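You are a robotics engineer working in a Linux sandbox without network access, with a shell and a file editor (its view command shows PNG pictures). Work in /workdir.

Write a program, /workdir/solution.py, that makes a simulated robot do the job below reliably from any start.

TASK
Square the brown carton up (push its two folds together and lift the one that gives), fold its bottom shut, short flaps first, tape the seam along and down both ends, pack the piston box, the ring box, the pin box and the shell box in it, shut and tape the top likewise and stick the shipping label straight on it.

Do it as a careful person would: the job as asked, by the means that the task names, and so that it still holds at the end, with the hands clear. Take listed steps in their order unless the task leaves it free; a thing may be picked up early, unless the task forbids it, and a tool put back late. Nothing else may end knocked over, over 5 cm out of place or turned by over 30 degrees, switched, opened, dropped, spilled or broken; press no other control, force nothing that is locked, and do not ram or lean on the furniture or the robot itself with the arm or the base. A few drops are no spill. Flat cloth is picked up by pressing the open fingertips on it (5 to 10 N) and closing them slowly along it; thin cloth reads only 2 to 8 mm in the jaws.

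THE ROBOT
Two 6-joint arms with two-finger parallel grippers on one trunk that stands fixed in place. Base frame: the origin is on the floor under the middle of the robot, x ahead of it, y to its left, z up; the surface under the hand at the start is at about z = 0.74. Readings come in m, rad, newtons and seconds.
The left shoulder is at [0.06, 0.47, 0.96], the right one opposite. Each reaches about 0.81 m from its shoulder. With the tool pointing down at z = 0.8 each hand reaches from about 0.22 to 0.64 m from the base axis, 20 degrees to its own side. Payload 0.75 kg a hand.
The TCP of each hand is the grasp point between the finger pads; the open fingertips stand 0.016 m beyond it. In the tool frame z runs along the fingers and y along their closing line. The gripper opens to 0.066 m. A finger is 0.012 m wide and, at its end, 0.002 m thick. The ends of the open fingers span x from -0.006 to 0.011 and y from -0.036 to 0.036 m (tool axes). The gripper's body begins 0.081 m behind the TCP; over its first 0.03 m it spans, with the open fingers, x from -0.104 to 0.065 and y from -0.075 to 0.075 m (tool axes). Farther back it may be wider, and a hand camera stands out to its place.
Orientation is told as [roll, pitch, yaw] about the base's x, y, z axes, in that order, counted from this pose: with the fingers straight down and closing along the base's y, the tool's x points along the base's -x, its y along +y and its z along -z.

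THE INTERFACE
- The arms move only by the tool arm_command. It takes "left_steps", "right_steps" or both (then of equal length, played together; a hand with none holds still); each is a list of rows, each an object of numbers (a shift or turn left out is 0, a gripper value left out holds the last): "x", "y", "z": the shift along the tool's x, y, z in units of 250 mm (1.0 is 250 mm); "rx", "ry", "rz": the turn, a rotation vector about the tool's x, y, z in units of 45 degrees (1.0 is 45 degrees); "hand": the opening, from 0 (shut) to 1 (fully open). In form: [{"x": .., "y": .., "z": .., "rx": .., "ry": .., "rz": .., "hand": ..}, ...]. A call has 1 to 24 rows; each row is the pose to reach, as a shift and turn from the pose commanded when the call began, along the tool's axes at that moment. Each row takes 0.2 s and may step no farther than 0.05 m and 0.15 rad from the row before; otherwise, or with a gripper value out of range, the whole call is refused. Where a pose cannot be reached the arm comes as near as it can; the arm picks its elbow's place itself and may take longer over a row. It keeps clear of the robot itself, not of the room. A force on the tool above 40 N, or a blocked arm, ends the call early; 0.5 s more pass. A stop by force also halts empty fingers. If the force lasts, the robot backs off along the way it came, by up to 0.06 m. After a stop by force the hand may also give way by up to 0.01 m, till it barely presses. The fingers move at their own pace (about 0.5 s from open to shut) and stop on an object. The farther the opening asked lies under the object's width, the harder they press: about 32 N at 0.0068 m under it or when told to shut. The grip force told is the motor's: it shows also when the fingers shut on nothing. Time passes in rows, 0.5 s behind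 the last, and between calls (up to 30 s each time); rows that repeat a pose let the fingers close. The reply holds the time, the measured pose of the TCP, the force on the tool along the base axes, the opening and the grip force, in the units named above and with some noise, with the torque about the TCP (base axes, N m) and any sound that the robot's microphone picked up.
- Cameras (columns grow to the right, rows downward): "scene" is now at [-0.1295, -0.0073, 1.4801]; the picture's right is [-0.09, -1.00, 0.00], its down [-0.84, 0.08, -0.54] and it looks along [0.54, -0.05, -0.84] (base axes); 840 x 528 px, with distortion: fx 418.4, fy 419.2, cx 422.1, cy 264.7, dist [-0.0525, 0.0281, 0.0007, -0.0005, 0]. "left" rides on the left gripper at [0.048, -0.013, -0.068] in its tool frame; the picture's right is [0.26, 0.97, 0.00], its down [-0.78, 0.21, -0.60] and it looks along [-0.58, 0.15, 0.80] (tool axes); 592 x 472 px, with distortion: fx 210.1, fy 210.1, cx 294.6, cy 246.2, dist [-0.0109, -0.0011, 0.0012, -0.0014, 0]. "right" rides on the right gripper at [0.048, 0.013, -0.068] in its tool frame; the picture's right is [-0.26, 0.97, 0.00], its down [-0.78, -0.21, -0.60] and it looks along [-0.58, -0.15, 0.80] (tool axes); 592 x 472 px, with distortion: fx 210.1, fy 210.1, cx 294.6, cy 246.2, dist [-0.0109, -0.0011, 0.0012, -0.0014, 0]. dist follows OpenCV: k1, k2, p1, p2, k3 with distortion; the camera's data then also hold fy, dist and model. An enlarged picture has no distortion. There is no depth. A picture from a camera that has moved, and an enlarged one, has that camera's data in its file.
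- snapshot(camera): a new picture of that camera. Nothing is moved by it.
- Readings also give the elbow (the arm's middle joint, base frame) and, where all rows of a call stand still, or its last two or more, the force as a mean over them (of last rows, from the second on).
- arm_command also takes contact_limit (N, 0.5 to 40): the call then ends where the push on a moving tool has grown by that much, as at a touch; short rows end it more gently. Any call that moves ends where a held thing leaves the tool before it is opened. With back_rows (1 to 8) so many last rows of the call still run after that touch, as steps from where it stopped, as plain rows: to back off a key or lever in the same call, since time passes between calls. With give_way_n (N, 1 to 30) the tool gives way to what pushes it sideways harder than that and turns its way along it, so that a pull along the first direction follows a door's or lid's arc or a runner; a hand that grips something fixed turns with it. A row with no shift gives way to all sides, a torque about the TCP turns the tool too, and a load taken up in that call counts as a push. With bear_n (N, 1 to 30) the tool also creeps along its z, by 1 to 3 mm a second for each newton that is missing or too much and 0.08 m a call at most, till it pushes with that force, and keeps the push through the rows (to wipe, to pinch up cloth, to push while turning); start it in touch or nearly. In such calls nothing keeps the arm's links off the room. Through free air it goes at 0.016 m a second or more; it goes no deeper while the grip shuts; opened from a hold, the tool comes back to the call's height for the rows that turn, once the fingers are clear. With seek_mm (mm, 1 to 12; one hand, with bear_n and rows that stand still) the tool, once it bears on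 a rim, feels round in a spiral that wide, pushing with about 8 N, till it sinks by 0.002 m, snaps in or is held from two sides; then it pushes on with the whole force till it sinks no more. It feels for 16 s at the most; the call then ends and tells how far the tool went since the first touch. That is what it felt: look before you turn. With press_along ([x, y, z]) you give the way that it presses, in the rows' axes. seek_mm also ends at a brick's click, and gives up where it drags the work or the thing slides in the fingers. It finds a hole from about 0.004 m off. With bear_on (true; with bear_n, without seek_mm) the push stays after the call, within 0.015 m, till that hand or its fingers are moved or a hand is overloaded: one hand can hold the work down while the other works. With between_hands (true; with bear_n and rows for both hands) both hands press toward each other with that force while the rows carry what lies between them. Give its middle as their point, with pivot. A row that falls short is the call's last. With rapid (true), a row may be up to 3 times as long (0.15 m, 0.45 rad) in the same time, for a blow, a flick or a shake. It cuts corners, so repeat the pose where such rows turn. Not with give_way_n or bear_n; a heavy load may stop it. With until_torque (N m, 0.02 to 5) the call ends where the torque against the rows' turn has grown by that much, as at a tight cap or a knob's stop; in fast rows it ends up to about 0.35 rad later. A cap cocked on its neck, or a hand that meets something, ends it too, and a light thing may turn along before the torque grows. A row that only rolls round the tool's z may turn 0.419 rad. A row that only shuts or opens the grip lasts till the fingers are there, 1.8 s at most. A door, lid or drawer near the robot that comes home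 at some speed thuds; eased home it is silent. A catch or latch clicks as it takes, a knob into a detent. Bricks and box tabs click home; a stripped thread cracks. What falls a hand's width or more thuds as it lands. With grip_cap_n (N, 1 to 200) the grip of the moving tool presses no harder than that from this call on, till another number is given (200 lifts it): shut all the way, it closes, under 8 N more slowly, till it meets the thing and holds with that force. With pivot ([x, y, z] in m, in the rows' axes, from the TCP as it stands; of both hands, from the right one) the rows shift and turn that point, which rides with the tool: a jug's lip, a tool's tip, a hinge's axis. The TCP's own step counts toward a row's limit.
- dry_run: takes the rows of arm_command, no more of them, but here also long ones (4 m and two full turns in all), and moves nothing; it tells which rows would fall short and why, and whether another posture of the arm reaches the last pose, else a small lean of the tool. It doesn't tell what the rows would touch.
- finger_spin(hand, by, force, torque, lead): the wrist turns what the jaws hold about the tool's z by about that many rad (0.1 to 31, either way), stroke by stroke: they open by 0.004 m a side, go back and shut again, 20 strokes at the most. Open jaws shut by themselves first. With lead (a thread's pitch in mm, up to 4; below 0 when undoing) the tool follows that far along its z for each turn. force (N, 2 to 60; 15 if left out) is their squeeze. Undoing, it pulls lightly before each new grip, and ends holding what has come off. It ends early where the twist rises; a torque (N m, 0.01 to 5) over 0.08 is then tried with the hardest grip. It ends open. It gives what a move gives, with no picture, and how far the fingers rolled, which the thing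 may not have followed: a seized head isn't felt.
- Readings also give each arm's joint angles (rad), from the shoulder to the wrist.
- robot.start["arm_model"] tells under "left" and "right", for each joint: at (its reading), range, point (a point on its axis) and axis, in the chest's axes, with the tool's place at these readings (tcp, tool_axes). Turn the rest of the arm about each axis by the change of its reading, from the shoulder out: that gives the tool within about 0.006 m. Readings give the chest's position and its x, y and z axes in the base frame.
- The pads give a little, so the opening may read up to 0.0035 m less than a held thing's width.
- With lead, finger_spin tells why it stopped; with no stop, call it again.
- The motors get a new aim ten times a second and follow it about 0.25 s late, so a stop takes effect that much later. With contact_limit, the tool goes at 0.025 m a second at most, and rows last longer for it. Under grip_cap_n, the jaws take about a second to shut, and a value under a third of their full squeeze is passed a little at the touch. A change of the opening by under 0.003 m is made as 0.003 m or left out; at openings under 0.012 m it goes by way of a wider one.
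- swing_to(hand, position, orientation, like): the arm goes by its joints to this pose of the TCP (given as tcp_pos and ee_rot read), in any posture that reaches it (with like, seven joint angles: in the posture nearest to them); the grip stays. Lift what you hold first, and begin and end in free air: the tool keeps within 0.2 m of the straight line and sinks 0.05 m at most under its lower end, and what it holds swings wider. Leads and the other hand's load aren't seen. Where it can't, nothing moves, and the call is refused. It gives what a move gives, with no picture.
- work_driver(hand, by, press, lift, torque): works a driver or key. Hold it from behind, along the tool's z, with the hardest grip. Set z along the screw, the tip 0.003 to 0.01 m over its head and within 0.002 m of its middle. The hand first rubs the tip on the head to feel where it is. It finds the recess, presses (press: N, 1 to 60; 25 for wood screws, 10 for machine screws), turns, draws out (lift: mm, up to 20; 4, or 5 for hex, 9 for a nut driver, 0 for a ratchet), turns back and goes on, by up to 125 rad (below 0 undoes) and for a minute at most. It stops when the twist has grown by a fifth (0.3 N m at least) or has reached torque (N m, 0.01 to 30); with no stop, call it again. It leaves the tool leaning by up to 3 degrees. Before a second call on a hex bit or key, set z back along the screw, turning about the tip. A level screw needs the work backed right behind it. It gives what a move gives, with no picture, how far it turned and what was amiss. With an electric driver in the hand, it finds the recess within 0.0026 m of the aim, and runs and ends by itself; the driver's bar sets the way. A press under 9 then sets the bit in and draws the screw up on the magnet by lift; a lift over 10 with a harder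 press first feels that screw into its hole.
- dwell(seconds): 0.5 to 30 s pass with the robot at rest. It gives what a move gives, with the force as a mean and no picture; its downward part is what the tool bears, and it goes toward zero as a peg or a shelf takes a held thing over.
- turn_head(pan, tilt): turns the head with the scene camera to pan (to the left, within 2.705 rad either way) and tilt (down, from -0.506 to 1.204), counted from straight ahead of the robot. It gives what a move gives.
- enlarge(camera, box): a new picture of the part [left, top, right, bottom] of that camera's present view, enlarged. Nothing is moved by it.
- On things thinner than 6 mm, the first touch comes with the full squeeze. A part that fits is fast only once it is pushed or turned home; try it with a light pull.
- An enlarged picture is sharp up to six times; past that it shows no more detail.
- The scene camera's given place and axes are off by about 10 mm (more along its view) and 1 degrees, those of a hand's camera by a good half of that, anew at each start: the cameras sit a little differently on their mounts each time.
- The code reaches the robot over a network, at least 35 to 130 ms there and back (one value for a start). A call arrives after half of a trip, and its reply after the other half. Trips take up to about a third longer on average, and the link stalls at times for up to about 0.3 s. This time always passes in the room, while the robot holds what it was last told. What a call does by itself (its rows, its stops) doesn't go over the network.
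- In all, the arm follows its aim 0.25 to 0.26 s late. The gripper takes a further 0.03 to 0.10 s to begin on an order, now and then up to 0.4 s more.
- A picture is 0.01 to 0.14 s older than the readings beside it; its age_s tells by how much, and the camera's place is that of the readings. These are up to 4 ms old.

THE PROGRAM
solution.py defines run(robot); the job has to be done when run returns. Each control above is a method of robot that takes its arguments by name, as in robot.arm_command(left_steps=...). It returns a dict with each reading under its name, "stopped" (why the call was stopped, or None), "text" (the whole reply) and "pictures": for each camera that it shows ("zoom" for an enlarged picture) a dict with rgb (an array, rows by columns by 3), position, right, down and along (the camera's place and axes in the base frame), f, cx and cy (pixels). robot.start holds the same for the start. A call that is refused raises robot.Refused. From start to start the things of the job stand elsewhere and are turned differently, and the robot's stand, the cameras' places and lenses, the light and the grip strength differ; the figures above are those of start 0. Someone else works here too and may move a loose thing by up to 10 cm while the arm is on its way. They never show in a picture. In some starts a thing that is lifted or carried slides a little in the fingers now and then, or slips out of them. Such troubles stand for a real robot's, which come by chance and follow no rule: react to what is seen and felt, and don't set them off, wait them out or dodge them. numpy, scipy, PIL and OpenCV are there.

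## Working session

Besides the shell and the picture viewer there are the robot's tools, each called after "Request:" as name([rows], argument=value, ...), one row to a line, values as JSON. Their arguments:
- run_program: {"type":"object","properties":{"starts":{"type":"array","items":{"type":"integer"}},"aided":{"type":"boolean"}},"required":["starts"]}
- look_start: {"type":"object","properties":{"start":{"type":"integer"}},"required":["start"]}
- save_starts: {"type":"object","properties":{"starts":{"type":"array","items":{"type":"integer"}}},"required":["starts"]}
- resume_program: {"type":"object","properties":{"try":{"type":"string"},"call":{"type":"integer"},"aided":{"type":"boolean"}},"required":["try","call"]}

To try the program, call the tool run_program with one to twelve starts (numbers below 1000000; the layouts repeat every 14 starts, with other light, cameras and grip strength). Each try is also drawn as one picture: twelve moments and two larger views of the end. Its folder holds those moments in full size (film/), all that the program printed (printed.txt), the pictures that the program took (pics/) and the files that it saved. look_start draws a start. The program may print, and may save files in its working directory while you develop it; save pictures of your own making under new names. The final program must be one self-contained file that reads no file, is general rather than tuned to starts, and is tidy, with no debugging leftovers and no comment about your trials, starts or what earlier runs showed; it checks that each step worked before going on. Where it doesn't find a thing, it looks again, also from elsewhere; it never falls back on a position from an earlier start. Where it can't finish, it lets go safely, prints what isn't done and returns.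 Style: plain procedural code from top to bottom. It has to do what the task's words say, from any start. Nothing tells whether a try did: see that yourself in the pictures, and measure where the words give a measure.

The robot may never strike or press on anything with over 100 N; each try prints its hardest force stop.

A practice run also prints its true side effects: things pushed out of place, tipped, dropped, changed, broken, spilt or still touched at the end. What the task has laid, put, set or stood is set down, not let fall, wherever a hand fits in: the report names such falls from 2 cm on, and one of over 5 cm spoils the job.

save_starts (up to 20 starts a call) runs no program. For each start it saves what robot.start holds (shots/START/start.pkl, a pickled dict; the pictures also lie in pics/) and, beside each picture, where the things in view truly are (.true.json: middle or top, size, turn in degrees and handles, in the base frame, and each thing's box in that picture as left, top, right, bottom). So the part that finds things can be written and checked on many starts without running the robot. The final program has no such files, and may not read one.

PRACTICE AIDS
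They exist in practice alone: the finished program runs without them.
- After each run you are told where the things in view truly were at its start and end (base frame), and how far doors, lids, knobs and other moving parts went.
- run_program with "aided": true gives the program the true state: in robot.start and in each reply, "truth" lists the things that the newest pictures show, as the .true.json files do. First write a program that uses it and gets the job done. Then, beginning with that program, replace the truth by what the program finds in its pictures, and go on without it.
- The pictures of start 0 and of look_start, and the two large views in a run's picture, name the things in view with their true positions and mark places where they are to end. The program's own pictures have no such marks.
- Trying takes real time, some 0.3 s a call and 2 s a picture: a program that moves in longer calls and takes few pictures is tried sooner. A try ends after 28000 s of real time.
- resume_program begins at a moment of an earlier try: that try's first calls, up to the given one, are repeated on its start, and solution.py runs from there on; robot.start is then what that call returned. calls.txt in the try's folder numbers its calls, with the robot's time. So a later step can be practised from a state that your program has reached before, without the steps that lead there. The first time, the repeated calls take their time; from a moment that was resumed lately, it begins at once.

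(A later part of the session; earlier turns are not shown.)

Request:
resume_program(try="031_start6", call=208, aided=true)

```text
start 6: the program ran to its end; ended at 335 s after 27 calls; force stops 0; side effects: none; picture: runs/033_start6/film.png
truly, at the start (base frame, m): brown carton middle [0.415, 0.035, 0.742], turned -90.0 degrees; piston box middle [0.56, 0.275, 0.766], turned -33.0 degrees; brown carton inside top [0.37, 0.035, 0.818], turned -90.0 degrees; ring box middle [0.335, 0.339, 0.75], turned -177.0 degrees; pin box middle [0.611, 0.187, 0.752], turned -18.0 degrees; shell box middle [0.448, 0.37, 0.754], turned -120.0 degrees; shipping label middle [0.615, -0.31, 0.815], turned -90.0 degrees; brown carton back bottom flap middle [0.326, -0.115, 0.751], turned to 0.0 degrees (shut 90.0, open 0.0); brown carton back wall middle [0.415, -0.115, 0.751], turned to 178.0 degrees (shut 90.0, open 0.0); brown carton front bottom flap middle [0.326, 0.035, 0.742], turned to 0.0 degrees (shut 90.0, open 0.0); brown carton left bottom flap middle [0.33, 0.065, 0.748], turned to 0.0 degrees (shut 90.0, open 0.0); brown carton left wall middle [0.415, 0.065, 0.748], turned to 2.0 degrees (shut 90.0, open 0.0); brown carton back top flap middle [0.504, -0.115, 0.751], turned to 0.0 degrees (shut 90.0, open 0.0); brown carton front top flap middle [0.504, 0.035, 0.742], turned to 0.0 degrees (shut 90.0, open 0.0); brown carton left top flap middle [0.5, 0.065, 0.748], turned to 0.0 degrees (shut 90.0, open 0.0); label feeder middle [0.641, -0.31, 0.777], turned -90.0 degrees
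truly, at the end (base frame, m): brown carton middle [0.583, 0.103, 0.792], turned -51.0 degrees; piston box middle [0.56, 0.275, 0.766], turned -33.0 degrees; brown carton inside top [0.523, 0.055, 0.748], turned -51.0 degrees; ring box middle [0.335, 0.339, 0.75], turned -177.0 degrees; pin box middle [0.611, 0.187, 0.752], turned -18.0 degrees; shell box middle [0.448, 0.37, 0.754], turned -120.0 degrees; shipping label middle [0.615, -0.31, 0.815], turned -90.0 degrees
truly, parts that move: brown carton back bottom flap turns from 90 (shut) to 0 (open) degrees: 0 at the start, 0 to 90.3 on the way, 90.2 at the end; brown carton back wall turns from 90 (shut) to 0 (open) degrees: 178 at the start, 92.5 to 178 on the way, 92.6 at the end; brown carton front bottom flap turns from 90 (shut) to 0 (open) degrees: 0 at the start, 0 to 90.5 on the way, 90.4 at the end; brown carton left bottom flap turns from 90 (shut) to 0 (open) degrees: 0 at the start, 0 to 97.4 on the way, 94.4 at the end; brown carton left wall turns from 90 (shut) to 0 (open) degrees: 2 at the start, 2 to 87.5 on the way, 87.4 at the end; brown carton back top flap turns from 90 (shut) to 0 (open) degrees: 0 at the start, -2.8 to 0 on the way, -1.3 at the end; brown carton front top flap turns from 90 (shut) to 0 (open) degrees: 0 at the start, 0 to 0.8 on the way, 0.8 at the end; brown carton left top flap turns from 90 (shut) to 0 (open) degrees: 0 at the start, 0 to 0 on the way, -0 at the end
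#214  r p [ 0.384 -0.446  0.774] lag mm [-6 -1 -3] deg [ 0.2  0.8 -0.6] F [2.1, 0.6, 1.8] o 0.0218 27.9 
{'name': 'red tape gun', 'centre': [0.441, -0.415, 0.77], 'size': [0.307, 0.125, 0.058], 'yaw': 14.0, 'tilt': 1, 'foot_top_z': [0.739, 0.8], 'handles': [[0.354, -0.454, 0.77]]}
{'name': 'red tape gun', 'centre': [0.441, -0.415, 0.769], 'size': [0.307, 0.125, 0.058], 'yaw': 14.0, 'tilt': 0, 'foot_top_z': [0.74, 0.798], 'handles': [[0.354, -0.454, 0.769]]}
MARK 219  t=299
1 left [np.float64(-0.48814417363609897), np.float64(0.5726198739897588)]
1 right [np.float64(-0.14822025684523465), np.float64(0.14498057048459612)]
-1 left [np.float64(0.5726198739897588), np.float64(-0.49066007340288165)]
-1 right [np.float64(0.14498057048459634), np.float64(-0.14651611061326264)]
#224  l p [0.241 0.004 0.891] lag mm [  3   2 -13] deg [1.2 0.3 0.3] F [-8.0, 11.4, 4.1] o 0.0601 0.0 
#224  r p [ 0.435 -0.14   0.876] lag mm [-8  8  2] deg [0.3 0.7 0.3] F [15.2, -1.7, -1.7] o 0.0597 0.4 
#225  bbf=90.3 btf=-1.4 bw=92.6 fbf=90.4 lbf=97.4 lw=87.5 rbf=93.8 rw=87.4 [0.29, -0.129, 0.866] -36.0 90
#226  l p [0.285 0.046 0.922] lag mm [-3 -2 -6] deg [ 0.6 -0.  -0.4] F [-4.5, 8.7, 0.5] o 0.0604 0.9 
#226  r p [ 0.431 -0.152  0.916] lag mm [-9 11 -1] deg [-0.4  0.5  1.1] F [12.4, -6.4, -2.5] o 0.0601 0.8 
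#227  bbf=90.3 bw=92.6 fbf=90.4 lbf=96.3 lw=87.4 rbf=93.2 rw=87.4 [0.339, -0.069, 0.996] -52.0 165
  #229 left hand out of reach, approached as far as the arm can: row 7 (row 7: the arm would meet the robot's body; short by 0.005 m and 0.017 rad)
#229  l p [0.271 0.001 0.856] lag mm [  0  -6 -30] deg [1.4 1.3 3.4] F [-7.5, 15.0, 7.3] o 0.0601 0.2 
#229  r p [ 0.455 -0.168  0.838] lag mm [ -5  13 -13] deg [-0.1  0.6  2.5] F [-0.6, -8.6, -0.4] o 0.0597 0.0 
#230  bbf=90.2 btf=-1.3 bw=92.6 fbf=90.4 lbf=95.4 lw=87.4 rbf=93.2 rw=87.4 [0.421, -0.023, 0.836] -47.0 87
  #231 left hand out of reach, approached as far as the arm can: row 1 (row 1: the arm would meet the robot's body; short by 0.007 m and 0.0 rad)
#232  bbf=90.2 btf=-1.3 bw=92.6 fbf=90.4 lbf=95.4 lw=87.4 rbf=93.2 rw=87.4 [0.416, -0.024, 0.808] -47.0 73
  #234 heard: thud
#235   [0.583, 0.103, 0.792] -51.0 90
MARK 235  t=335
```

```bash
cd /workdir && python3 - <<'E'
from PIL import Image
import glob
fs=sorted(glob.glob('runs/033_start6/pics/*scene.png'))[-5:]
M=Image.new('RGB',(1800,840))
for k,f in enumerate(fs): M.paste(Image.open(f).crop((250,130,550,340+80)).resize((600,580)).crop((0,100,600,520)),((k%3)*600,(k//3)*420))
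M.save('m1.png')
E
```

```text
(no output)
```

View /workdir/m1.png

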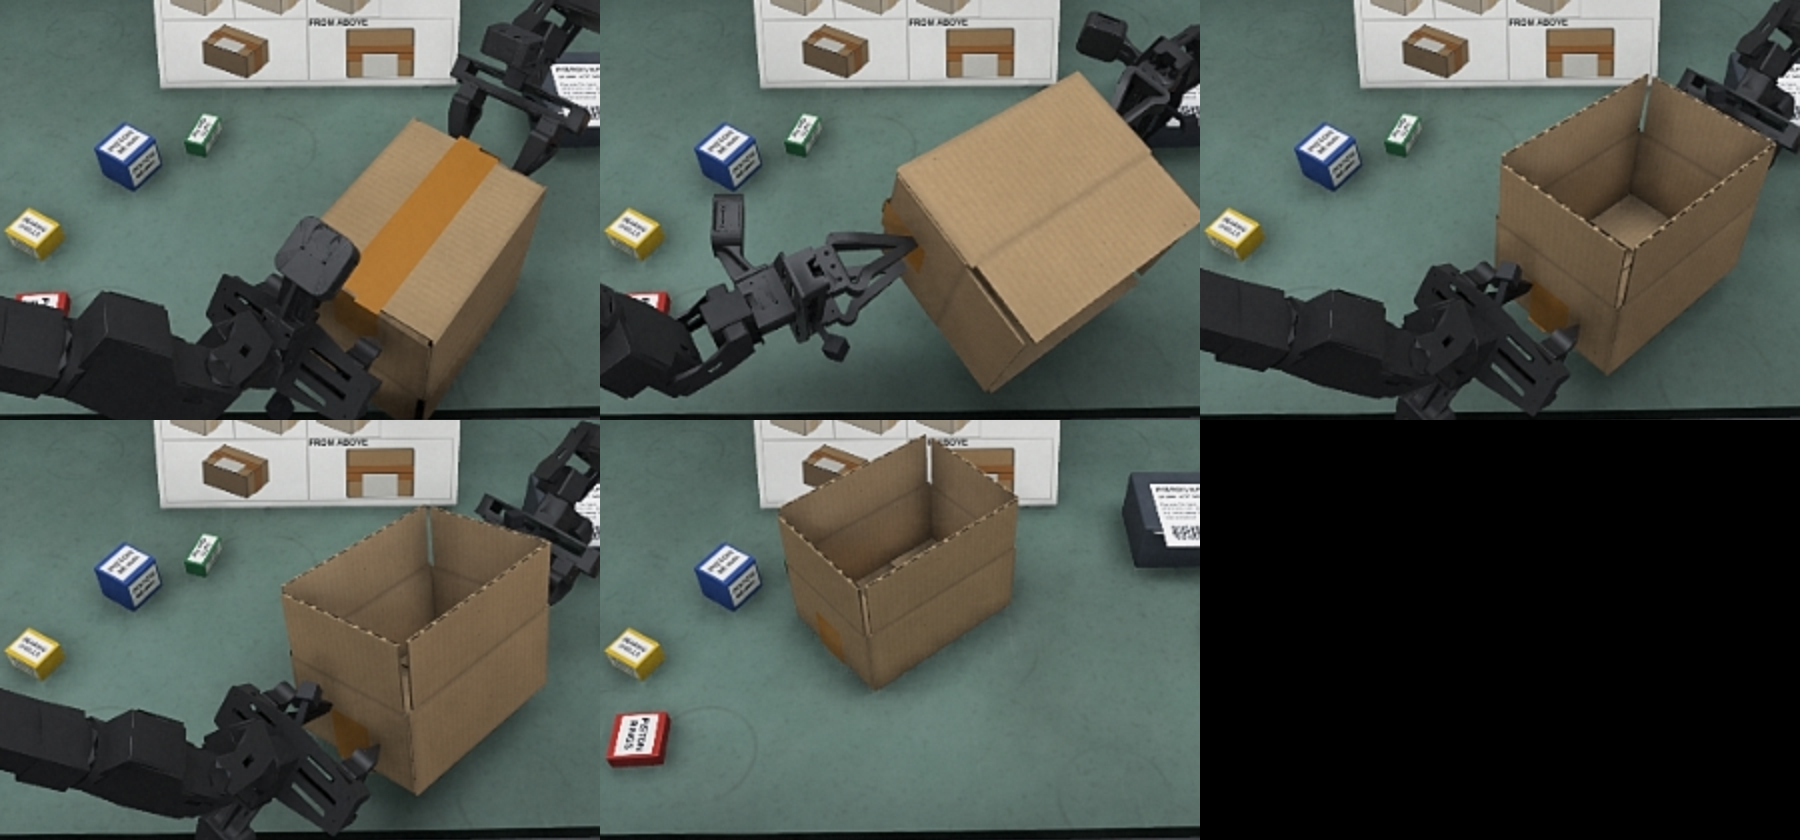

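```bash
cd /workdir; ls; wc -l dev/*.py; cat dev/core.py
```

```text
__pycache__
dev
m1.png
m2.png
pics
runs
shots
solution.py
start0
   41 dev/cam.py
    1 dev/chk.py
  268 dev/core.py
   69 dev/devtools.py
   41 dev/e1.py
   19 dev/e2.py
   37 dev/errfit.py
   44 dev/fric.py
   19 dev/gunlog.py
   60 dev/h1.py
   47 dev/mock.py
   13 dev/mont.py
   25 dev/plan.py
   30 dev/stiff.py
  714 total
import numpy as np
import cv2
from scipy.spatial.transform import Rotation

TABLE = 0.74
DOWN = np.diag([-1.0, 1.0, -1.0])
SIDE = {'left': -1.0, 'right': 1.0}
HANDS = ('left', 'right')
JOINT_RANGE = np.array([[-3.05, 3.05], [-1.81, 1.22], [0.035, 3.1], [-3.05, 3.05], [-1.83, 2.19], [-3.05, 3.05]])
UPPER_ARM, ARM_OFFSET, FOREARM, HAND_LENGTH = 0.3059, 0.1970, 0.3, 0.1998
OWN_SAG = np.array([0.0, 0.179, 0.07, 0.39, 0.162, 0.0])
LOAD_SAG = np.array([0.35, 0.25, 0.25, 0.7, 0.35, 3.0])
JOINT_FRICTION = np.array([0.174, 0.31, 0.12, 0.2, 0.25, 0.18])
GEAR_FRICTION = np.array([0.0, 0.096, 0.068, 0.005, 0.036, 0.0])
TIP = 0.016
PARKED = np.array([0.35, -0.35, 1.6])
S = {}


def vec(*a):
    return np.array(a, float)


def unit(v):
    return np.asarray(v, float) / np.linalg.norm(v)


def rot(axis, deg):
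    if isinstance(axis, str):
        axis = np.eye(3)['xyz'.index(axis)]
    return Rotation.from_rotvec(unit(axis) * np.radians(deg)).as_matrix()


def pose(p=(0, 0, 0), R=None):
    T = np.eye(4)
    T[:3, 3] = p
    if R is not None:
        T[:3, :3] = R
    return T


def inv(T):
    return pose(-T[:3, :3].T @ T[:3, 3], T[:3, :3].T)


def apply(T, P):
    return np.asarray(P, float) @ T[:3, :3].T + T[:3, 3]


def shifted(T, d):
    return pose(T[:3, 3] + d, T[:3, :3])


def turn_between(A, B):
    return Rotation.from_matrix(A[:3, :3].T @ B[:3, :3]).as_rotvec()


def blend(A, B, t):
    return pose(A[:3, 3] + t * (B[:3, 3] - A[:3, 3]), A[:3, :3] @ Rotation.from_rotvec(t * turn_between(A, B)).as_matrix())


def axes(z, y=None, x=None):
    z = unit(z)
    if y is not None:
        x = unit(np.cross(y, z))
    y = unit(np.cross(z, x))
    return np.c_[np.cross(y, z), y, z]


def at_tip(p, R):
    return pose(np.asarray(p, float) - R[:, 2] * TIP, R)


def shoulder(hand):
    return vec(0.06, -0.47 * SIDE[hand], 0.96)


def forward(hand, q):
    s, d = SIDE[hand], np.degrees(q)
    R1 = rot('z', s * d[0])
    elbow = shoulder(hand) + R1 @ rot('y', d[1] + np.degrees(ARM_OFFSET)) @ vec(0, 0, UPPER_ARM)
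    R3 = R1 @ rot('y', d[1] + d[2])
    wrist = elbow + R3[:, 2] * FOREARM
    R = R3 @ rot('z', s * d[3]) @ rot('y', d[4]) @ rot('z', s * d[5])
    return pose(wrist + R[:, 2] * HAND_LENGTH, R)


def solve(hand, T, wrist):
    """Joint angles for a tool pose, with the wrist bent one way (1) or the other (-1); None if out of reach."""
    s = SIDE[hand]
    w = T[:3, 3] - T[:3, 2] * HAND_LENGTH - shoulder(hand)
    c = (w @ w - UPPER_ARM ** 2 - FOREARM ** 2) / (2 * UPPER_ARM * FOREARM)
    if abs(c) > 1:
        return None
    bend, heading = np.arccos(c), np.arctan2(w[1], w[0])
    upper = np.arctan2(np.hypot(w[0], w[1]), w[2]) - np.arctan2(FOREARM * np.sin(bend), UPPER_ARM + FOREARM * c)
    M = (rot('z', np.degrees(heading)) @ rot('y', np.degrees(upper + bend))).T @ T[:3, :3]
    return vec(s * heading, upper - ARM_OFFSET, bend + ARM_OFFSET, s * np.arctan2(wrist * M[1, 2], wrist * M[0, 2]),
               wrist * np.arccos(np.clip(M[2, 2], -1, 1)), s * np.arctan2(wrist * M[2, 1], -wrist * M[2, 0]))


def best_posture(hand, path):
    """The posture at the path's first pose from which all of it can be followed, and its room to the joint limits."""
    poses = [path[0]] + [blend(A, B, t) for A, B in zip(path, path[1:]) for t in (0.25, 0.5, 0.75, 1)]
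    best = (None, -9.0)
    for wrist in (1, -1):
        qs = [solve(hand, T, wrist) for T in poses]
        if any(q is None for q in qs):
            break
        qs = np.unwrap(qs, axis=0)
        room = min((qs - JOINT_RANGE[:, 0]).min(), (JOINT_RANGE[:, 1] - qs).min())
        if room > 0.15 and wrist * joints(hand)[4] > 0:
            return qs[0], room
        if room > best[1]:
            best = (qs[0], room)
    return best


def measured(hand):
    r = S['now']
    return pose(r[hand + '_tcp_pos'], Rotation.from_euler('xyz', r[hand + '_ee_rot']).as_matrix() @ DOWN)


def joints(hand):
    return np.delete(S['now'][hand + '_joint angles'], 2)


def lag(hand, q, way):
    """How far each soft joint stays behind its command, from weight and friction, when it turns the given way."""
    mass, centre = S['load'][hand]

    def energy(q):
        T = forward(hand, q)
        own = 2.0 * UPPER_ARM * np.cos(q[1] + ARM_OFFSET) + 1.66 * FOREARM * np.cos(q[1] + q[2]) + 0.108 * T[2, 2]
        return 9.81 * vec(own, mass * apply(T, centre)[2])

    own, load = ((np.array([energy(q + d) for d in 1e-4 * np.eye(6)]) - energy(q)) / 1e-4).T
    return np.radians(OWN_SAG * own + LOAD_SAG * load + 0.9 * way * (JOINT_FRICTION + GEAR_FRICTION * np.abs(own + load)))


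def lead(hand, q):
    """The pose to command so that the arm comes to the posture q, which becomes its aim."""
    S['way'][hand] = np.clip(S['way'][hand] + (q - S['q'][hand]) / 0.002, -1, 1)
    S['q'][hand], S['aim'][hand] = q, forward(hand, q)
    return forward(hand, q + lag(hand, q, S['way'][hand]))


def pressing(hand, T, force, point):
    """The aim at which the soft arm, held at T by what it touches, pushes with this force at this point."""
    q = solve(hand, T, np.sign(S['q'][hand][4]))
    if q is None:
        raise RuntimeError('out of reach')
    local = apply(inv(T), point)
    torque = np.array([(apply(forward(hand, q + d), local) - point) @ force for d in 1e-4 * np.eye(6)]) / 1e-4
    return forward(hand, q + np.radians(LOAD_SAG * torque))


def halted():
    """After a stop the command of each arm is its measured pose."""
    for hand in HANDS:
        S['aim'][hand] = S['sent'][hand] = measured(hand)
        S['q'][hand] = joints(hand)


def call(name, **args):
    r = getattr(S['robot'], name)(**args)
    if 'clock' in r:
        S['now'] = r
    trace(name, args, r)
    return r


def play(paths, grips=None, **options):
    """Lead the arms through rows of postures, 24 to a call. Returns why they stopped, or None."""
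    rows = {hand: [] for hand in paths}
    last = {hand: S['sent'][hand] for hand in paths}
    for i in range(len(next(iter(paths.values())))):
        to = {hand: lead(hand, path[i]) for hand, path in paths.items()}
        n = max(1, int(np.ceil(max(steps(last[h], to[h], 0.24, 0.72) for h in paths))))
        for hand in paths:
            rows[hand] += [blend(last[hand], to[hand], (k + 1) / n) for k in range(n)]
        last = to
    for a in range(0, len(next(iter(rows.values()))), 24):
        args = {}
        for hand in paths:
            args[hand + '_steps'] = []
            for T in rows[hand][a:a + 24]:
                d = inv(S['sent'][hand]) @ T
                row = dict(zip(('x', 'y', 'z'), (d[:3, 3] / 0.25).tolist()))
                row.update(zip(('rx', 'ry', 'rz'), (turn_between(np.eye(4), d) / (np.pi / 4)).tolist()))
                if grips and hand in grips:
                    row['hand'] = float(np.clip(grips[hand] / 0.066, 0, 1))
                args[hand + '_steps'].append(row)
            S['sent'][hand] = T
        stopped = call('arm_command', **args, **options)['stopped']
        if stopped:
            halted()
            return stopped
    return None


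def steps(A, B, speed, turn):
    return max(np.linalg.norm(B[:3, 3] - A[:3, 3]) / speed, np.linalg.norm(turn_between(A, B)) / turn) / 0.2


def move(goals, speed=0.15, grips=None, turn=0.5, **options):
    """Straight moves through the given poses, all hands in step."""
    goals = {h: (g if isinstance(g, list) else [g]) for h, g in goals.items()}
    last = {h: S['aim'][h] for h in goals}
    paths = {h: [S['q'][h]] for h in goals}
    for i in range(max(len(g) for g in goals.values())):
        to = {h: g[min(i, len(g) - 1)] for h, g in goals.items()}
        n = max(1, int(np.ceil(max(steps(last[h], to[h], speed, turn) for h in goals))))
        for h, path in paths.items():
            for k in range(n):
                q = solve(h, blend(last[h], to[h], (k + 1) / n), np.sign(path[-1][4]))
                if q is None:
                    raise RuntimeError('out of reach')
                path.append(np.unwrap([path[-1], q], axis=0)[1])
        last = to
    return play({h: path[1:] for h, path in paths.items()}, grips, **options)


def swing(goals, speed=0.2, grips=None):
    """Move through the given postures along straight lines in joint space, all hands in step."""
    paths = {}
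    for hand, postures in goals.items():
        path = [S['q'][hand]]
        for q in np.atleast_2d(postures):
            line = np.linspace(path[-1], q, 7)
            n = sum(steps(forward(hand, a), forward(hand, b), speed, 0.62) for a, b in zip(line, line[1:]))
            n = max(1, int(np.ceil(max(n, np.abs(q - path[-1]).max() / 0.16))))
            path += list(np.linspace(path[-1], q, n + 1)[1:])
        paths[hand] = path[1:]
    n = max(len(path) for path in paths.values())
    return play({h: path + [path[-1]] * (n - len(path)) for h, path in paths.items()}, grips)


def anchor(hand):
    """Tell the arm its aim in absolute terms, since rows only count from the last command."""
    T = lead(hand, S['q'][hand])
    call('swing_to', hand=hand, position=T[:3, 3].tolist(), like=np.insert(S['q'][hand], 2, 0.0).tolist(),
         orientation=Rotation.from_matrix(T[:3, :3] @ DOWN).as_euler('xyz').tolist())
    S['sent'][hand] = T


def park(*hands):
    swing({hand: np.r_[PARKED, S['q'][hand][3:]] for hand in hands})


def goto(paths, grips=None):
    """Bring each hand to the first pose of its path, by way of its parking place if the wrist has far to turn."""
    goals = {}
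    for hand, path in paths.items():
        q, room = best_posture(hand, path)
        if room < 0:
            raise RuntimeError('out of reach %s %.2f' % (hand, room))
        now = S['q'][hand]
        goals[hand] = [np.r_[PARKED, now[3:]], np.r_[PARKED, q[3:]], q] if np.abs(q - now)[3:].max() > 0.8 else [q]
    return swing(goals, grips=grips)


def grip(hand, width, rows=2, **options):
    return play({hand: [S['q'][hand]] * rows}, {hand: width}, **options)


def picture(camera='scene'):
    return call('snapshot', camera=camera)['pictures'][camera]
```

```bash
cd /workdir; cat dev/devtools.py; cat dev/h1.py; cat dev/e1.py; cat dev/x.sh dev/last.sh dev/mock.py
```

```text
import pickle, os, sys, time
np.set_printoptions(precision=3, suppress=True, linewidth=200)
LOG = []
def trace(name, args, r):
    S['n'] = S.get('n', 0) + 1
    if 'truth' in r:
        S.setdefault('truth', {})
        S['seen'] = [t['name'] for t in r['truth']]
        for t in r['truth']:
            S['truth'][t['name']] = t
    with open('log.pkl', 'ab') as f:
        pickle.dump((S['n'], name, args, {k: v for k, v in r.items() if k != 'pictures'}, {h: S['aim'][h].copy() for h in HANDS}), f)
    if r.get('stopped'):
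        print('  #%d %s STOPPED: %s' % (S['n'], name, r['stopped'][11:90]))
    extra = [l for l in r['text'].split('\n') if l.split(':')[0] not in KNOWN and 'allow a turn' not in l and l != 'taken' and 'of its own' not in l and not l.startswith('stop') and 'mean force' not in l]
    if extra:
        print('  #%d %s' % (S['n'], ' | '.join(extra)[:400]))
KNOWN = {'clock', 'chest position', 'chest axes', 'head pan, tilt'} | {h + '_' + k for h in HANDS for k in ('tcp_pos', 'ee_rot', 'wrist_force', 'wrist_torque', 'opening', 'grasp_force', 'joint angles', 'elbow')}
def begin(robot, resume=None):
    if resume:
        S.update(pickle.load(open('/workdir/runs/%s/state_%d.pkl' % resume, 'rb')))
        S['robot'] = robot
        if 'clock' in robot.start: S['now'] = robot.start
        if 'sent' not in S:
            S['sent'] = dict(S['aim']); S['q'] = {h: joints(h) for h in HANDS}; S['way'] = {h: np.zeros(6) for h in HANDS}; S['load'] = {h: (0, np.zeros(3)) for h in HANDS}
        return
    S.update(robot=robot, now=robot.start, n=0)
    S['aim'] = {h: measured(h) for h in HANDS}
    S['sent'] = dict(S['aim']); S['q'] = {h: joints(h) for h in HANDS}; S['way'] = {h: np.zeros(6) for h in HANDS}; S['load'] = {h: (0, np.zeros(3)) for h in HANDS}
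    S['truth'] = {t['name']: t for t in robot.start.get('truth', [])}
def mark(tag=''):
    pickle.dump({k: ({a: b for a, b in v.items() if a != 'pictures'} if k == 'now' else v) for k, v in S.items() if k != 'robot'}, open('state_%d.pkl' % S['n'], 'wb'))
    print('MARK', S['n'], tag, 't=%.0f' % S['now']['clock'])
def show(hand, tag=''):
    M = measured(hand); A = S['aim'][hand]; r = S['now']
    print('#%d %s %s p' % (S['n'], tag, hand[0]), M[:3, 3], 'lag mm', np.round((A[:3, 3] - M[:3, 3]) * 1000).astype(int), 'deg', np.round(np.degrees(M[:3, :3] @ turn_between(M, A)), 1), 'F', r[hand + '_wrist_force'], 'o', r[hand + '_opening'], r[hand + '_grasp_force'], 'WRONG BRANCH' if np.abs(joints(hand) - S['q'][hand]).max() > 0.5 else '')
def angles(tag=''):
    out = []
    for n in S.get('seen', []):
        t = S['truth'][n]
        if 'now' in t:
            out.append('%s=%.1f' % (''.join(w[0] for w in n.split()[2:]), t['now']))
    c = S['truth'].get('brown carton', {})
    print('#%d %s' % (S['n'], tag), ' '.join(sorted(o for o in out if not o.endswith('=0.0') and not o.endswith('=-0.0'))), c.get('centre'), c.get('yaw'), c.get('tilt'))
def zoom(P, half, camera='scene'):
    p = S.get('lastscene')
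    if p is None or camera != 'scene':
        p = picture(camera)
        if camera == 'scene': S['lastscene'] = {k: v for k, v in p.items() if k != 'rgb'}
    d = np.array(P) - p['position']; z = d @ p['along']
    u, v, w = p['cx'] + p['f'] * (d @ p['right']) / z, p['cy'] + p['f'] * (d @ p['down']) / z, half * p['f'] / z
    return call('enlarge', camera=camera, box=[int(max(0, u - w)), int(max(0, v - w * .63)), int(min(839, u + w)), int(min(527, v + w * .63))])['pictures']['zoom']
def look_pose(hand, pos, target, up=(0, 0, -1)):
    al = unit(np.array(target, float) - pos); ri = unit(np.cross(al, up)); dn = np.cross(al, ri)
    s = -SIDE[hand]
    C = np.array([[s * 0.2588, 0.9659, 0], [-0.775, s * 0.2077, -0.597], [-0.577, s * 0.1545, 0.802]]).T
    u, _, vt = np.linalg.svd(np.c_[ri, dn, al] @ C.T); R = u @ vt
    return pose(np.array(pos) - R @ vec(0.048, -s * 0.013, -0.068), R)
def hzoom(hand, box):
    return call('enlarge', camera=hand, box=box)
def true_frame():
    picture(); t = S['truth']['brown carton inside']
    return pose((t['top'][0], t['top'][1], TABLE), rot('z', t['yaw']))
def reach_ok(goals, tag=''):
    for h, g in goals.items():
        for T in (g if isinstance(g, list) else [g]):
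            q = solve(h, T, 1)
            print(tag, h, 'reach %.3f' % np.linalg.norm(T[:3, 3] - T[:3, 2] * HAND_LENGTH - shoulder(h)), None if q is None else np.degrees(q).round().astype(int).tolist())

def on_face(B, c, n, u, tilt):
    R = rot(u, tilt) @ axes(n, y=u)
    corner = vec(0.009 if R[:, 0] @ n > 0 else -0.006, 0, TIP)
    reach = (R @ corner) @ n
    return B @ pose(np.array(c) - R[:, 2] * TIP - np.array(n) * (reach - TIP * (R[:, 2] @ n)), R)
def ends(C, gap, z, tilt):
    return {h: on_face(C, (SIDE[h] * (0.1085 + gap), 0, z), vec(-SIDE[h], 0, 0), vec(0, -SIDE[h], 0), tilt) for h in HANDS}
def long_flap(C, hand, H, a, r, elev, x=0.0, roll=0):
    s = -SIDE[hand]; a = np.radians(a); t = 0.008
    p = vec(x, s * (0.075 - r * np.sin(a) + t * np.cos(a)), H + r * np.cos(a) + t * np.sin(a))
    z = vec(0, -s * np.cos(np.radians(elev)), -np.sin(np.radians(elev)))
    return C @ at_tip(p, axes(z, x=(0, 0, -1)) @ rot('z', roll))
def straddle(C, hand, u, z, tilt=10, lean=6):
    s = SIDE[hand]
    R = rot('x', lean) @ rot('y', s * tilt) @ axes((0, 0, -1), x=(0, -1, 0))
    return C @ at_tip((s * (0.105 + u), 0.005, z), R)
ROLLER = vec(0.235, -0.0335, 0)
def hold(b): return pose((0.038, 0, 0.002), rot('y', -b) @ rot('z', 180) @ DOWN)
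HOLD = hold(62)
def gun_at(C, x, z, phi, y=0):
    gx = vec(np.cos(np.radians(phi)), 0, np.sin(np.radians(phi))); gz = vec(0, -1, 0)
    R = np.c_[gx, np.cross(gz, gx), gz]
    return C @ pose(vec(x, y, z) - R @ ROLLER, R) @ HOLD
def gun_truth(C):
    t = S['truth']['red tape gun']; c = apply(inv(C), t['centre']); d = c - apply(inv(C), t['handles'][0])
    print('   gun centre', c, 'phi %.0f side %.0f' % (np.degrees(np.arctan2(d[2], d[0])) % 360 - 10.3, np.degrees(np.arcsin(d[1] / np.linalg.norm(d)))), [n for n in S['seen'] if 'tape' in n])
def presser(C, x, y, z, elev=27):
    return C @ at_tip((x, y, z + 0.0055), axes((0, -np.cos(np.radians(elev)), -np.sin(np.radians(elev))), x=(0, 0, 1)))

from scipy.optimize import least_squares
def carton_now():
    t = S['truth']['brown carton']
    return pose((t['centre'][0], t['centre'][1], TABLE), rot('z', t['yaw'])) @ pose((0.003, 0.0768, 0))
def true_gun(prior):
    t = S['truth']['red tape gun']
    def P(v): return prior @ pose(v[:3], Rotation.from_rotvec(v[3:]).as_matrix())
    def res(v):
        G = P(v); y = np.radians(t['yaw'])
        return np.r_[(G[:3, 3] - t['handles'][0]) / 3e-4, (apply(G, (0.0934, 0.017, 0)) - t['centre']) / 3e-4,
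                     (np.degrees(np.arccos(G[2, 2])) - t.get('tilt', 0)) / 0.3, (G[1, 0] * np.cos(y) - G[0, 0] * np.sin(y)) / 0.004, v[3:] / 0.1]
    return P(least_squares(res, np.zeros(6)).x)
def gun_report(tag='', update=True):
    global HOLD
    M = measured('right'); G = true_gun(M @ inv(HOLD)); HOLD = S['HOLD'] = inv(G) @ M if update else HOLD
    C = carton_now(); g = inv(C) @ G; r = S['now']
    F = C[:3, :3].T @ r['right_wrist_force']
    print('#%d %s roller' % (S['n'], tag), np.round(apply(g, ROLLER) * 1000).astype(int), 'phi %.0f side %.0f twist %.0f' % (np.degrees(np.arctan2(g[2, 0], g[0, 0])) % 360, np.degrees(np.arcsin(g[1, 0])), np.degrees(np.arcsin(g[1, 1]))),
          'F', np.round(F).astype(int), 'C', C[:2, 3], S['truth']['brown carton']['yaw'], 'j6 %.1f' % np.degrees(S['q']['right'] - solve('right', M, np.sign(S['q']['right'][4])))[5], [S['truth'].get('brown carton %s flap' % n, {}).get('now') for n in FLAPS])
FLAPS = ('front bottom', 'back bottom')

def rolling(C, x, z, phi, normal, force):
    n = vec(np.cos(np.radians(normal)), 0, np.sin(np.radians(normal)))
    p = vec(x, 0, z) + 0.012 * n
    G = gun_at(C, p[0], p[2], phi) @ inv(HOLD)
    F = -force * C[:3, :3] @ n; grasp = apply(G, HOLD[:3, 3]); roller = apply(G, ROLLER)
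    m = G[:3, 2] @ (np.cross(roller - grasp, -F) + np.cross(apply(G, (0.11, 0.01, 0)) - grasp, (0, 0, -4.7)))
    pry = -np.sign(m) * 9 * max(0, abs(m) - 0.45)
    T = G @ pose(HOLD[:3, 3], rot('z', pry) @ HOLD[:3, :3])
    return pressing('right', T, F, roller)
def gripping(B, roll, tilt, gap):
    """B: frame at the middle of the walls, x along the long axis; roll about x; fingertip line = rolled y"""
    F = B @ pose(R=rot('x', roll))
    return {h: on_face(F, (SIDE[h] * (0.1085 + gap), 0, 0), vec(-SIDE[h], 0, 0), vec(0, -SIDE[h], 0), tilt) for h in HANDS}
def run(robot):
    global HOLD
    begin(robot, ('031_start6', 208)); HOLD = S['HOLD']
    picture(); C = carton_now()
    park('left')
    G = pose((0.342, -0.458, 0.769), rot('z', 17)); E = pose((0.245, -0.0335, -0.029))
    arc = [G @ E @ pose(R=rot('y', a)) @ inv(E) @ hold(a) for a in np.linspace(0, 44, 5)]
    q = solve('right', pose((0.45, -0.42, 1.1), arc[-1][:3, :3]), 1)
    swing({'right': [np.r_[q[:5], 0.2], q]}, 0.15)
    move({'right': shifted(arc[-1], (0, 0, 0.02))}); S['load']['right'] = (0.2, np.zeros(3))
    move({'right': arc[::-1]}, 0.06); show('right'); picture(); print(S['truth']['red tape gun'])
    S['load']['right'] = (0, np.zeros(3)); grip('right', 0.066); move({'right': shifted(arc[0], (0, 0, 0.15))}); park('right'); picture(); print(S['truth']['red tape gun']); mark()
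    C = carton_now()
    yaw0 = S['truth']['brown carton']['yaw']; c0 = C[:2, 3]; c1 = vec(0.36, -0.08); cm = vec(0.35, -0.05)
    def keys(way):
        K = [(c0, yaw0, 0.127, 0, 40, 0.025), (c0, yaw0, 0.127, 0, 40, -0.01), (c0, yaw0, 0.145, 0, 40, -0.01), (cm, -53, 0.165, 0, 35, -0.01)]
        K += [(cm, -53, 0.175, way * r, 35 * np.cos(np.radians(r)), -0.01) for r in range(15, 181, 15)]
        K += [(c1, -40, 0.075, way * 180, -40, -0.01), (c1, -40, 0.052, way * 180, -40, -0.01), (c1, -40, 0.052, way * 180, -40, 0.025)]
        out = []
        for a, b in zip(K, K[1:]):
            n = 4 if abs(a[1] - b[1]) > 5 else 1
            out += [[x + (y - x) * k / n for x, y in zip(a, b)] for k in range(n)]
        return [gripping(pose((*c, TABLE + z), rot('z', yaw)), r, t, g) for c, yaw, z, r, t, g in out + [K[-1]]]
    best = None
    for way in (1, -1):
        plan = {}
        for h in HANDS:
            opts = [[k[h] @ pose(R=rot('z', flip)) for k in keys(way)] for flip in (0, 180)]
            rooms = [best_posture(h, p)[1] for p in opts]; plan[h] = (max(rooms), opts[int(np.argmax(rooms))]); print(way, h, rooms)
        if best is None or min(plan[h][0] for h in HANDS) > min(best[h][0] for h in HANDS): best = plan
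    P = {h: best[h][1] for h in HANDS}
    goto({h: [shifted(P[h][0], (0, 0, 0.1))] + P[h] for h in HANDS}, {h: 0.06 for h in HANDS})
    move({h: P[h][0] for h in HANDS}); move({h: P[h][1] for h in HANDS}, 0.04); show('left'); show('right'); picture(); angles()
    move({h: P[h][2:12] for h in HANDS}, 0.1); show('left'); show('right'); picture(); angles()
    move({h: P[h][12:-2] for h in HANDS}, 0.1); show('left'); show('right'); picture(); angles()
    move({h: P[h][-2:] for h in HANDS}, 0.04); picture(); angles()
    move({h: shifted(P[h][-1], (0, 0, 0.2)) for h in HANDS}); park(*HANDS); picture(); angles(); mark()
#!/bin/bash
# x.sh exp.py : solution.py = core + devtools + experiment
cd /workdir; cat dev/core.py dev/devtools.py "$@" > solution.py; python3 -m py_compile solution.py
#!/bin/bash
# last.sh pattern n cols scale : montage of last n matching pictures of newest run
d=$(ls -d /workdir/runs/* | tail -1); cd $d/pics; /workdir/dev/mont.py /workdir/m1.png $3 $4 $(ls *.png | grep -E "$1" | sort -n | tail -$2); echo $d
#!/usr/bin/env python3
"""mock.py : run solution.py on an ideal kinematic robot (resume state + frozen truth) to catch reach errors"""
import sys, os, pickle, numpy as np
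os.makedirs('/tmp/mock', exist_ok=True); os.chdir('/tmp/mock')
if os.path.exists('log.pkl'): os.remove('log.pkl')
G = {}; exec(compile(open('/workdir/solution.py').read(), 'solution.py', 'exec'), G); globals().update({k: v for k, v in G.items() if not k.startswith('__')})
for n in ('show', 'angles', 'zoom', 'hzoom', 'trace', 'mark'): G[n] = lambda *a, **k: None
class Mock:
    class Refused(Exception): pass
    start = {}
    q = None
    def init(s):
        if s.q is None:
            s.q = {h: joints(h) for h in HANDS}; s.T = dict(SENT0); s.r = dict(S['now']); s.n = 0; s.rows = 0
    def reply(s):
        r = dict(s.r); r['stopped'] = None; r['text'] = ''; r.pop('truth', None); s.n += 1
        for h in HANDS:
            r[h + '_tcp_pos'] = s.T[h][:3, 3]; r[h + '_ee_rot'] = Rotation.from_matrix(s.T[h][:3, :3] @ DOWN).as_euler('xyz'); r[h + '_joint angles'] = np.insert(s.q[h], 2, 0)
        return r
    def arm_command(s, **a):
        s.init()
        for h in HANDS:
            if h + '_steps' not in a: continue
            T0 = s.T[h]; bad = None
            for i, w in enumerate(a[h + '_steps']):
                T = T0 @ pose(vec(*[w.get(k, 0) for k in 'xyz']) * .25, Rotation.from_rotvec(vec(*[w.get('r' + k, 0) for k in 'xyz']) * np.pi / 4).as_matrix())
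                if np.linalg.norm(T[:3, 3] - s.T[h][:3, 3]) > .05 or np.linalg.norm(turn_between(s.T[h], T)) > .15: bad = 'row too long'
                q = solve(h, T, 1); s.T[h] = T
                if q is not None: q = min([np.unwrap([s.q[h], solve(h, T, k)], axis=0)[1] for k in (1, -1)], key=lambda c: np.abs(c - s.q[h]).sum())
                if q is None: bad = 'out of reach %.3f' % np.linalg.norm(T[:3, 3] - T[:3, 2] * HAND_LENGTH - shoulder(h)); continue
                q = np.unwrap([s.q[h], q], axis=0)[1]
                if np.any(q < JOINT_RANGE[:, 0]) or np.any(q > JOINT_RANGE[:, 1]): bad = 'limit %s' % np.degrees(q).round()
                elif np.abs(q - s.q[h]).max() > .5: bad = 'fast %s' % np.degrees(q).round()
                s.q[h] = q
            if bad:
                import traceback; print('  !!', h, bad, [f.lineno for f in traceback.extract_stack() if f.filename == 'solution.py'])
        return s.reply()
    def swing_to(s, hand, position, orientation, like):
        s.init(); s.q[hand] = np.delete(like, 2); s.T[hand] = forward(hand, s.q[hand]); return s.reply()
    def snapshot(s, camera): return {'pictures': {camera: None}, 'text': ''}
    def __getattr__(s, n): return lambda **a: (s.init(), s.reply())[1]
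b0 = G['begin']
def b1(*a):
    global SENT0
    b0(*a); SENT0 = dict(S['sent'])
G['begin'] = b1
m = Mock(); G['run'](m); print('mock ok, calls', m.n)
```

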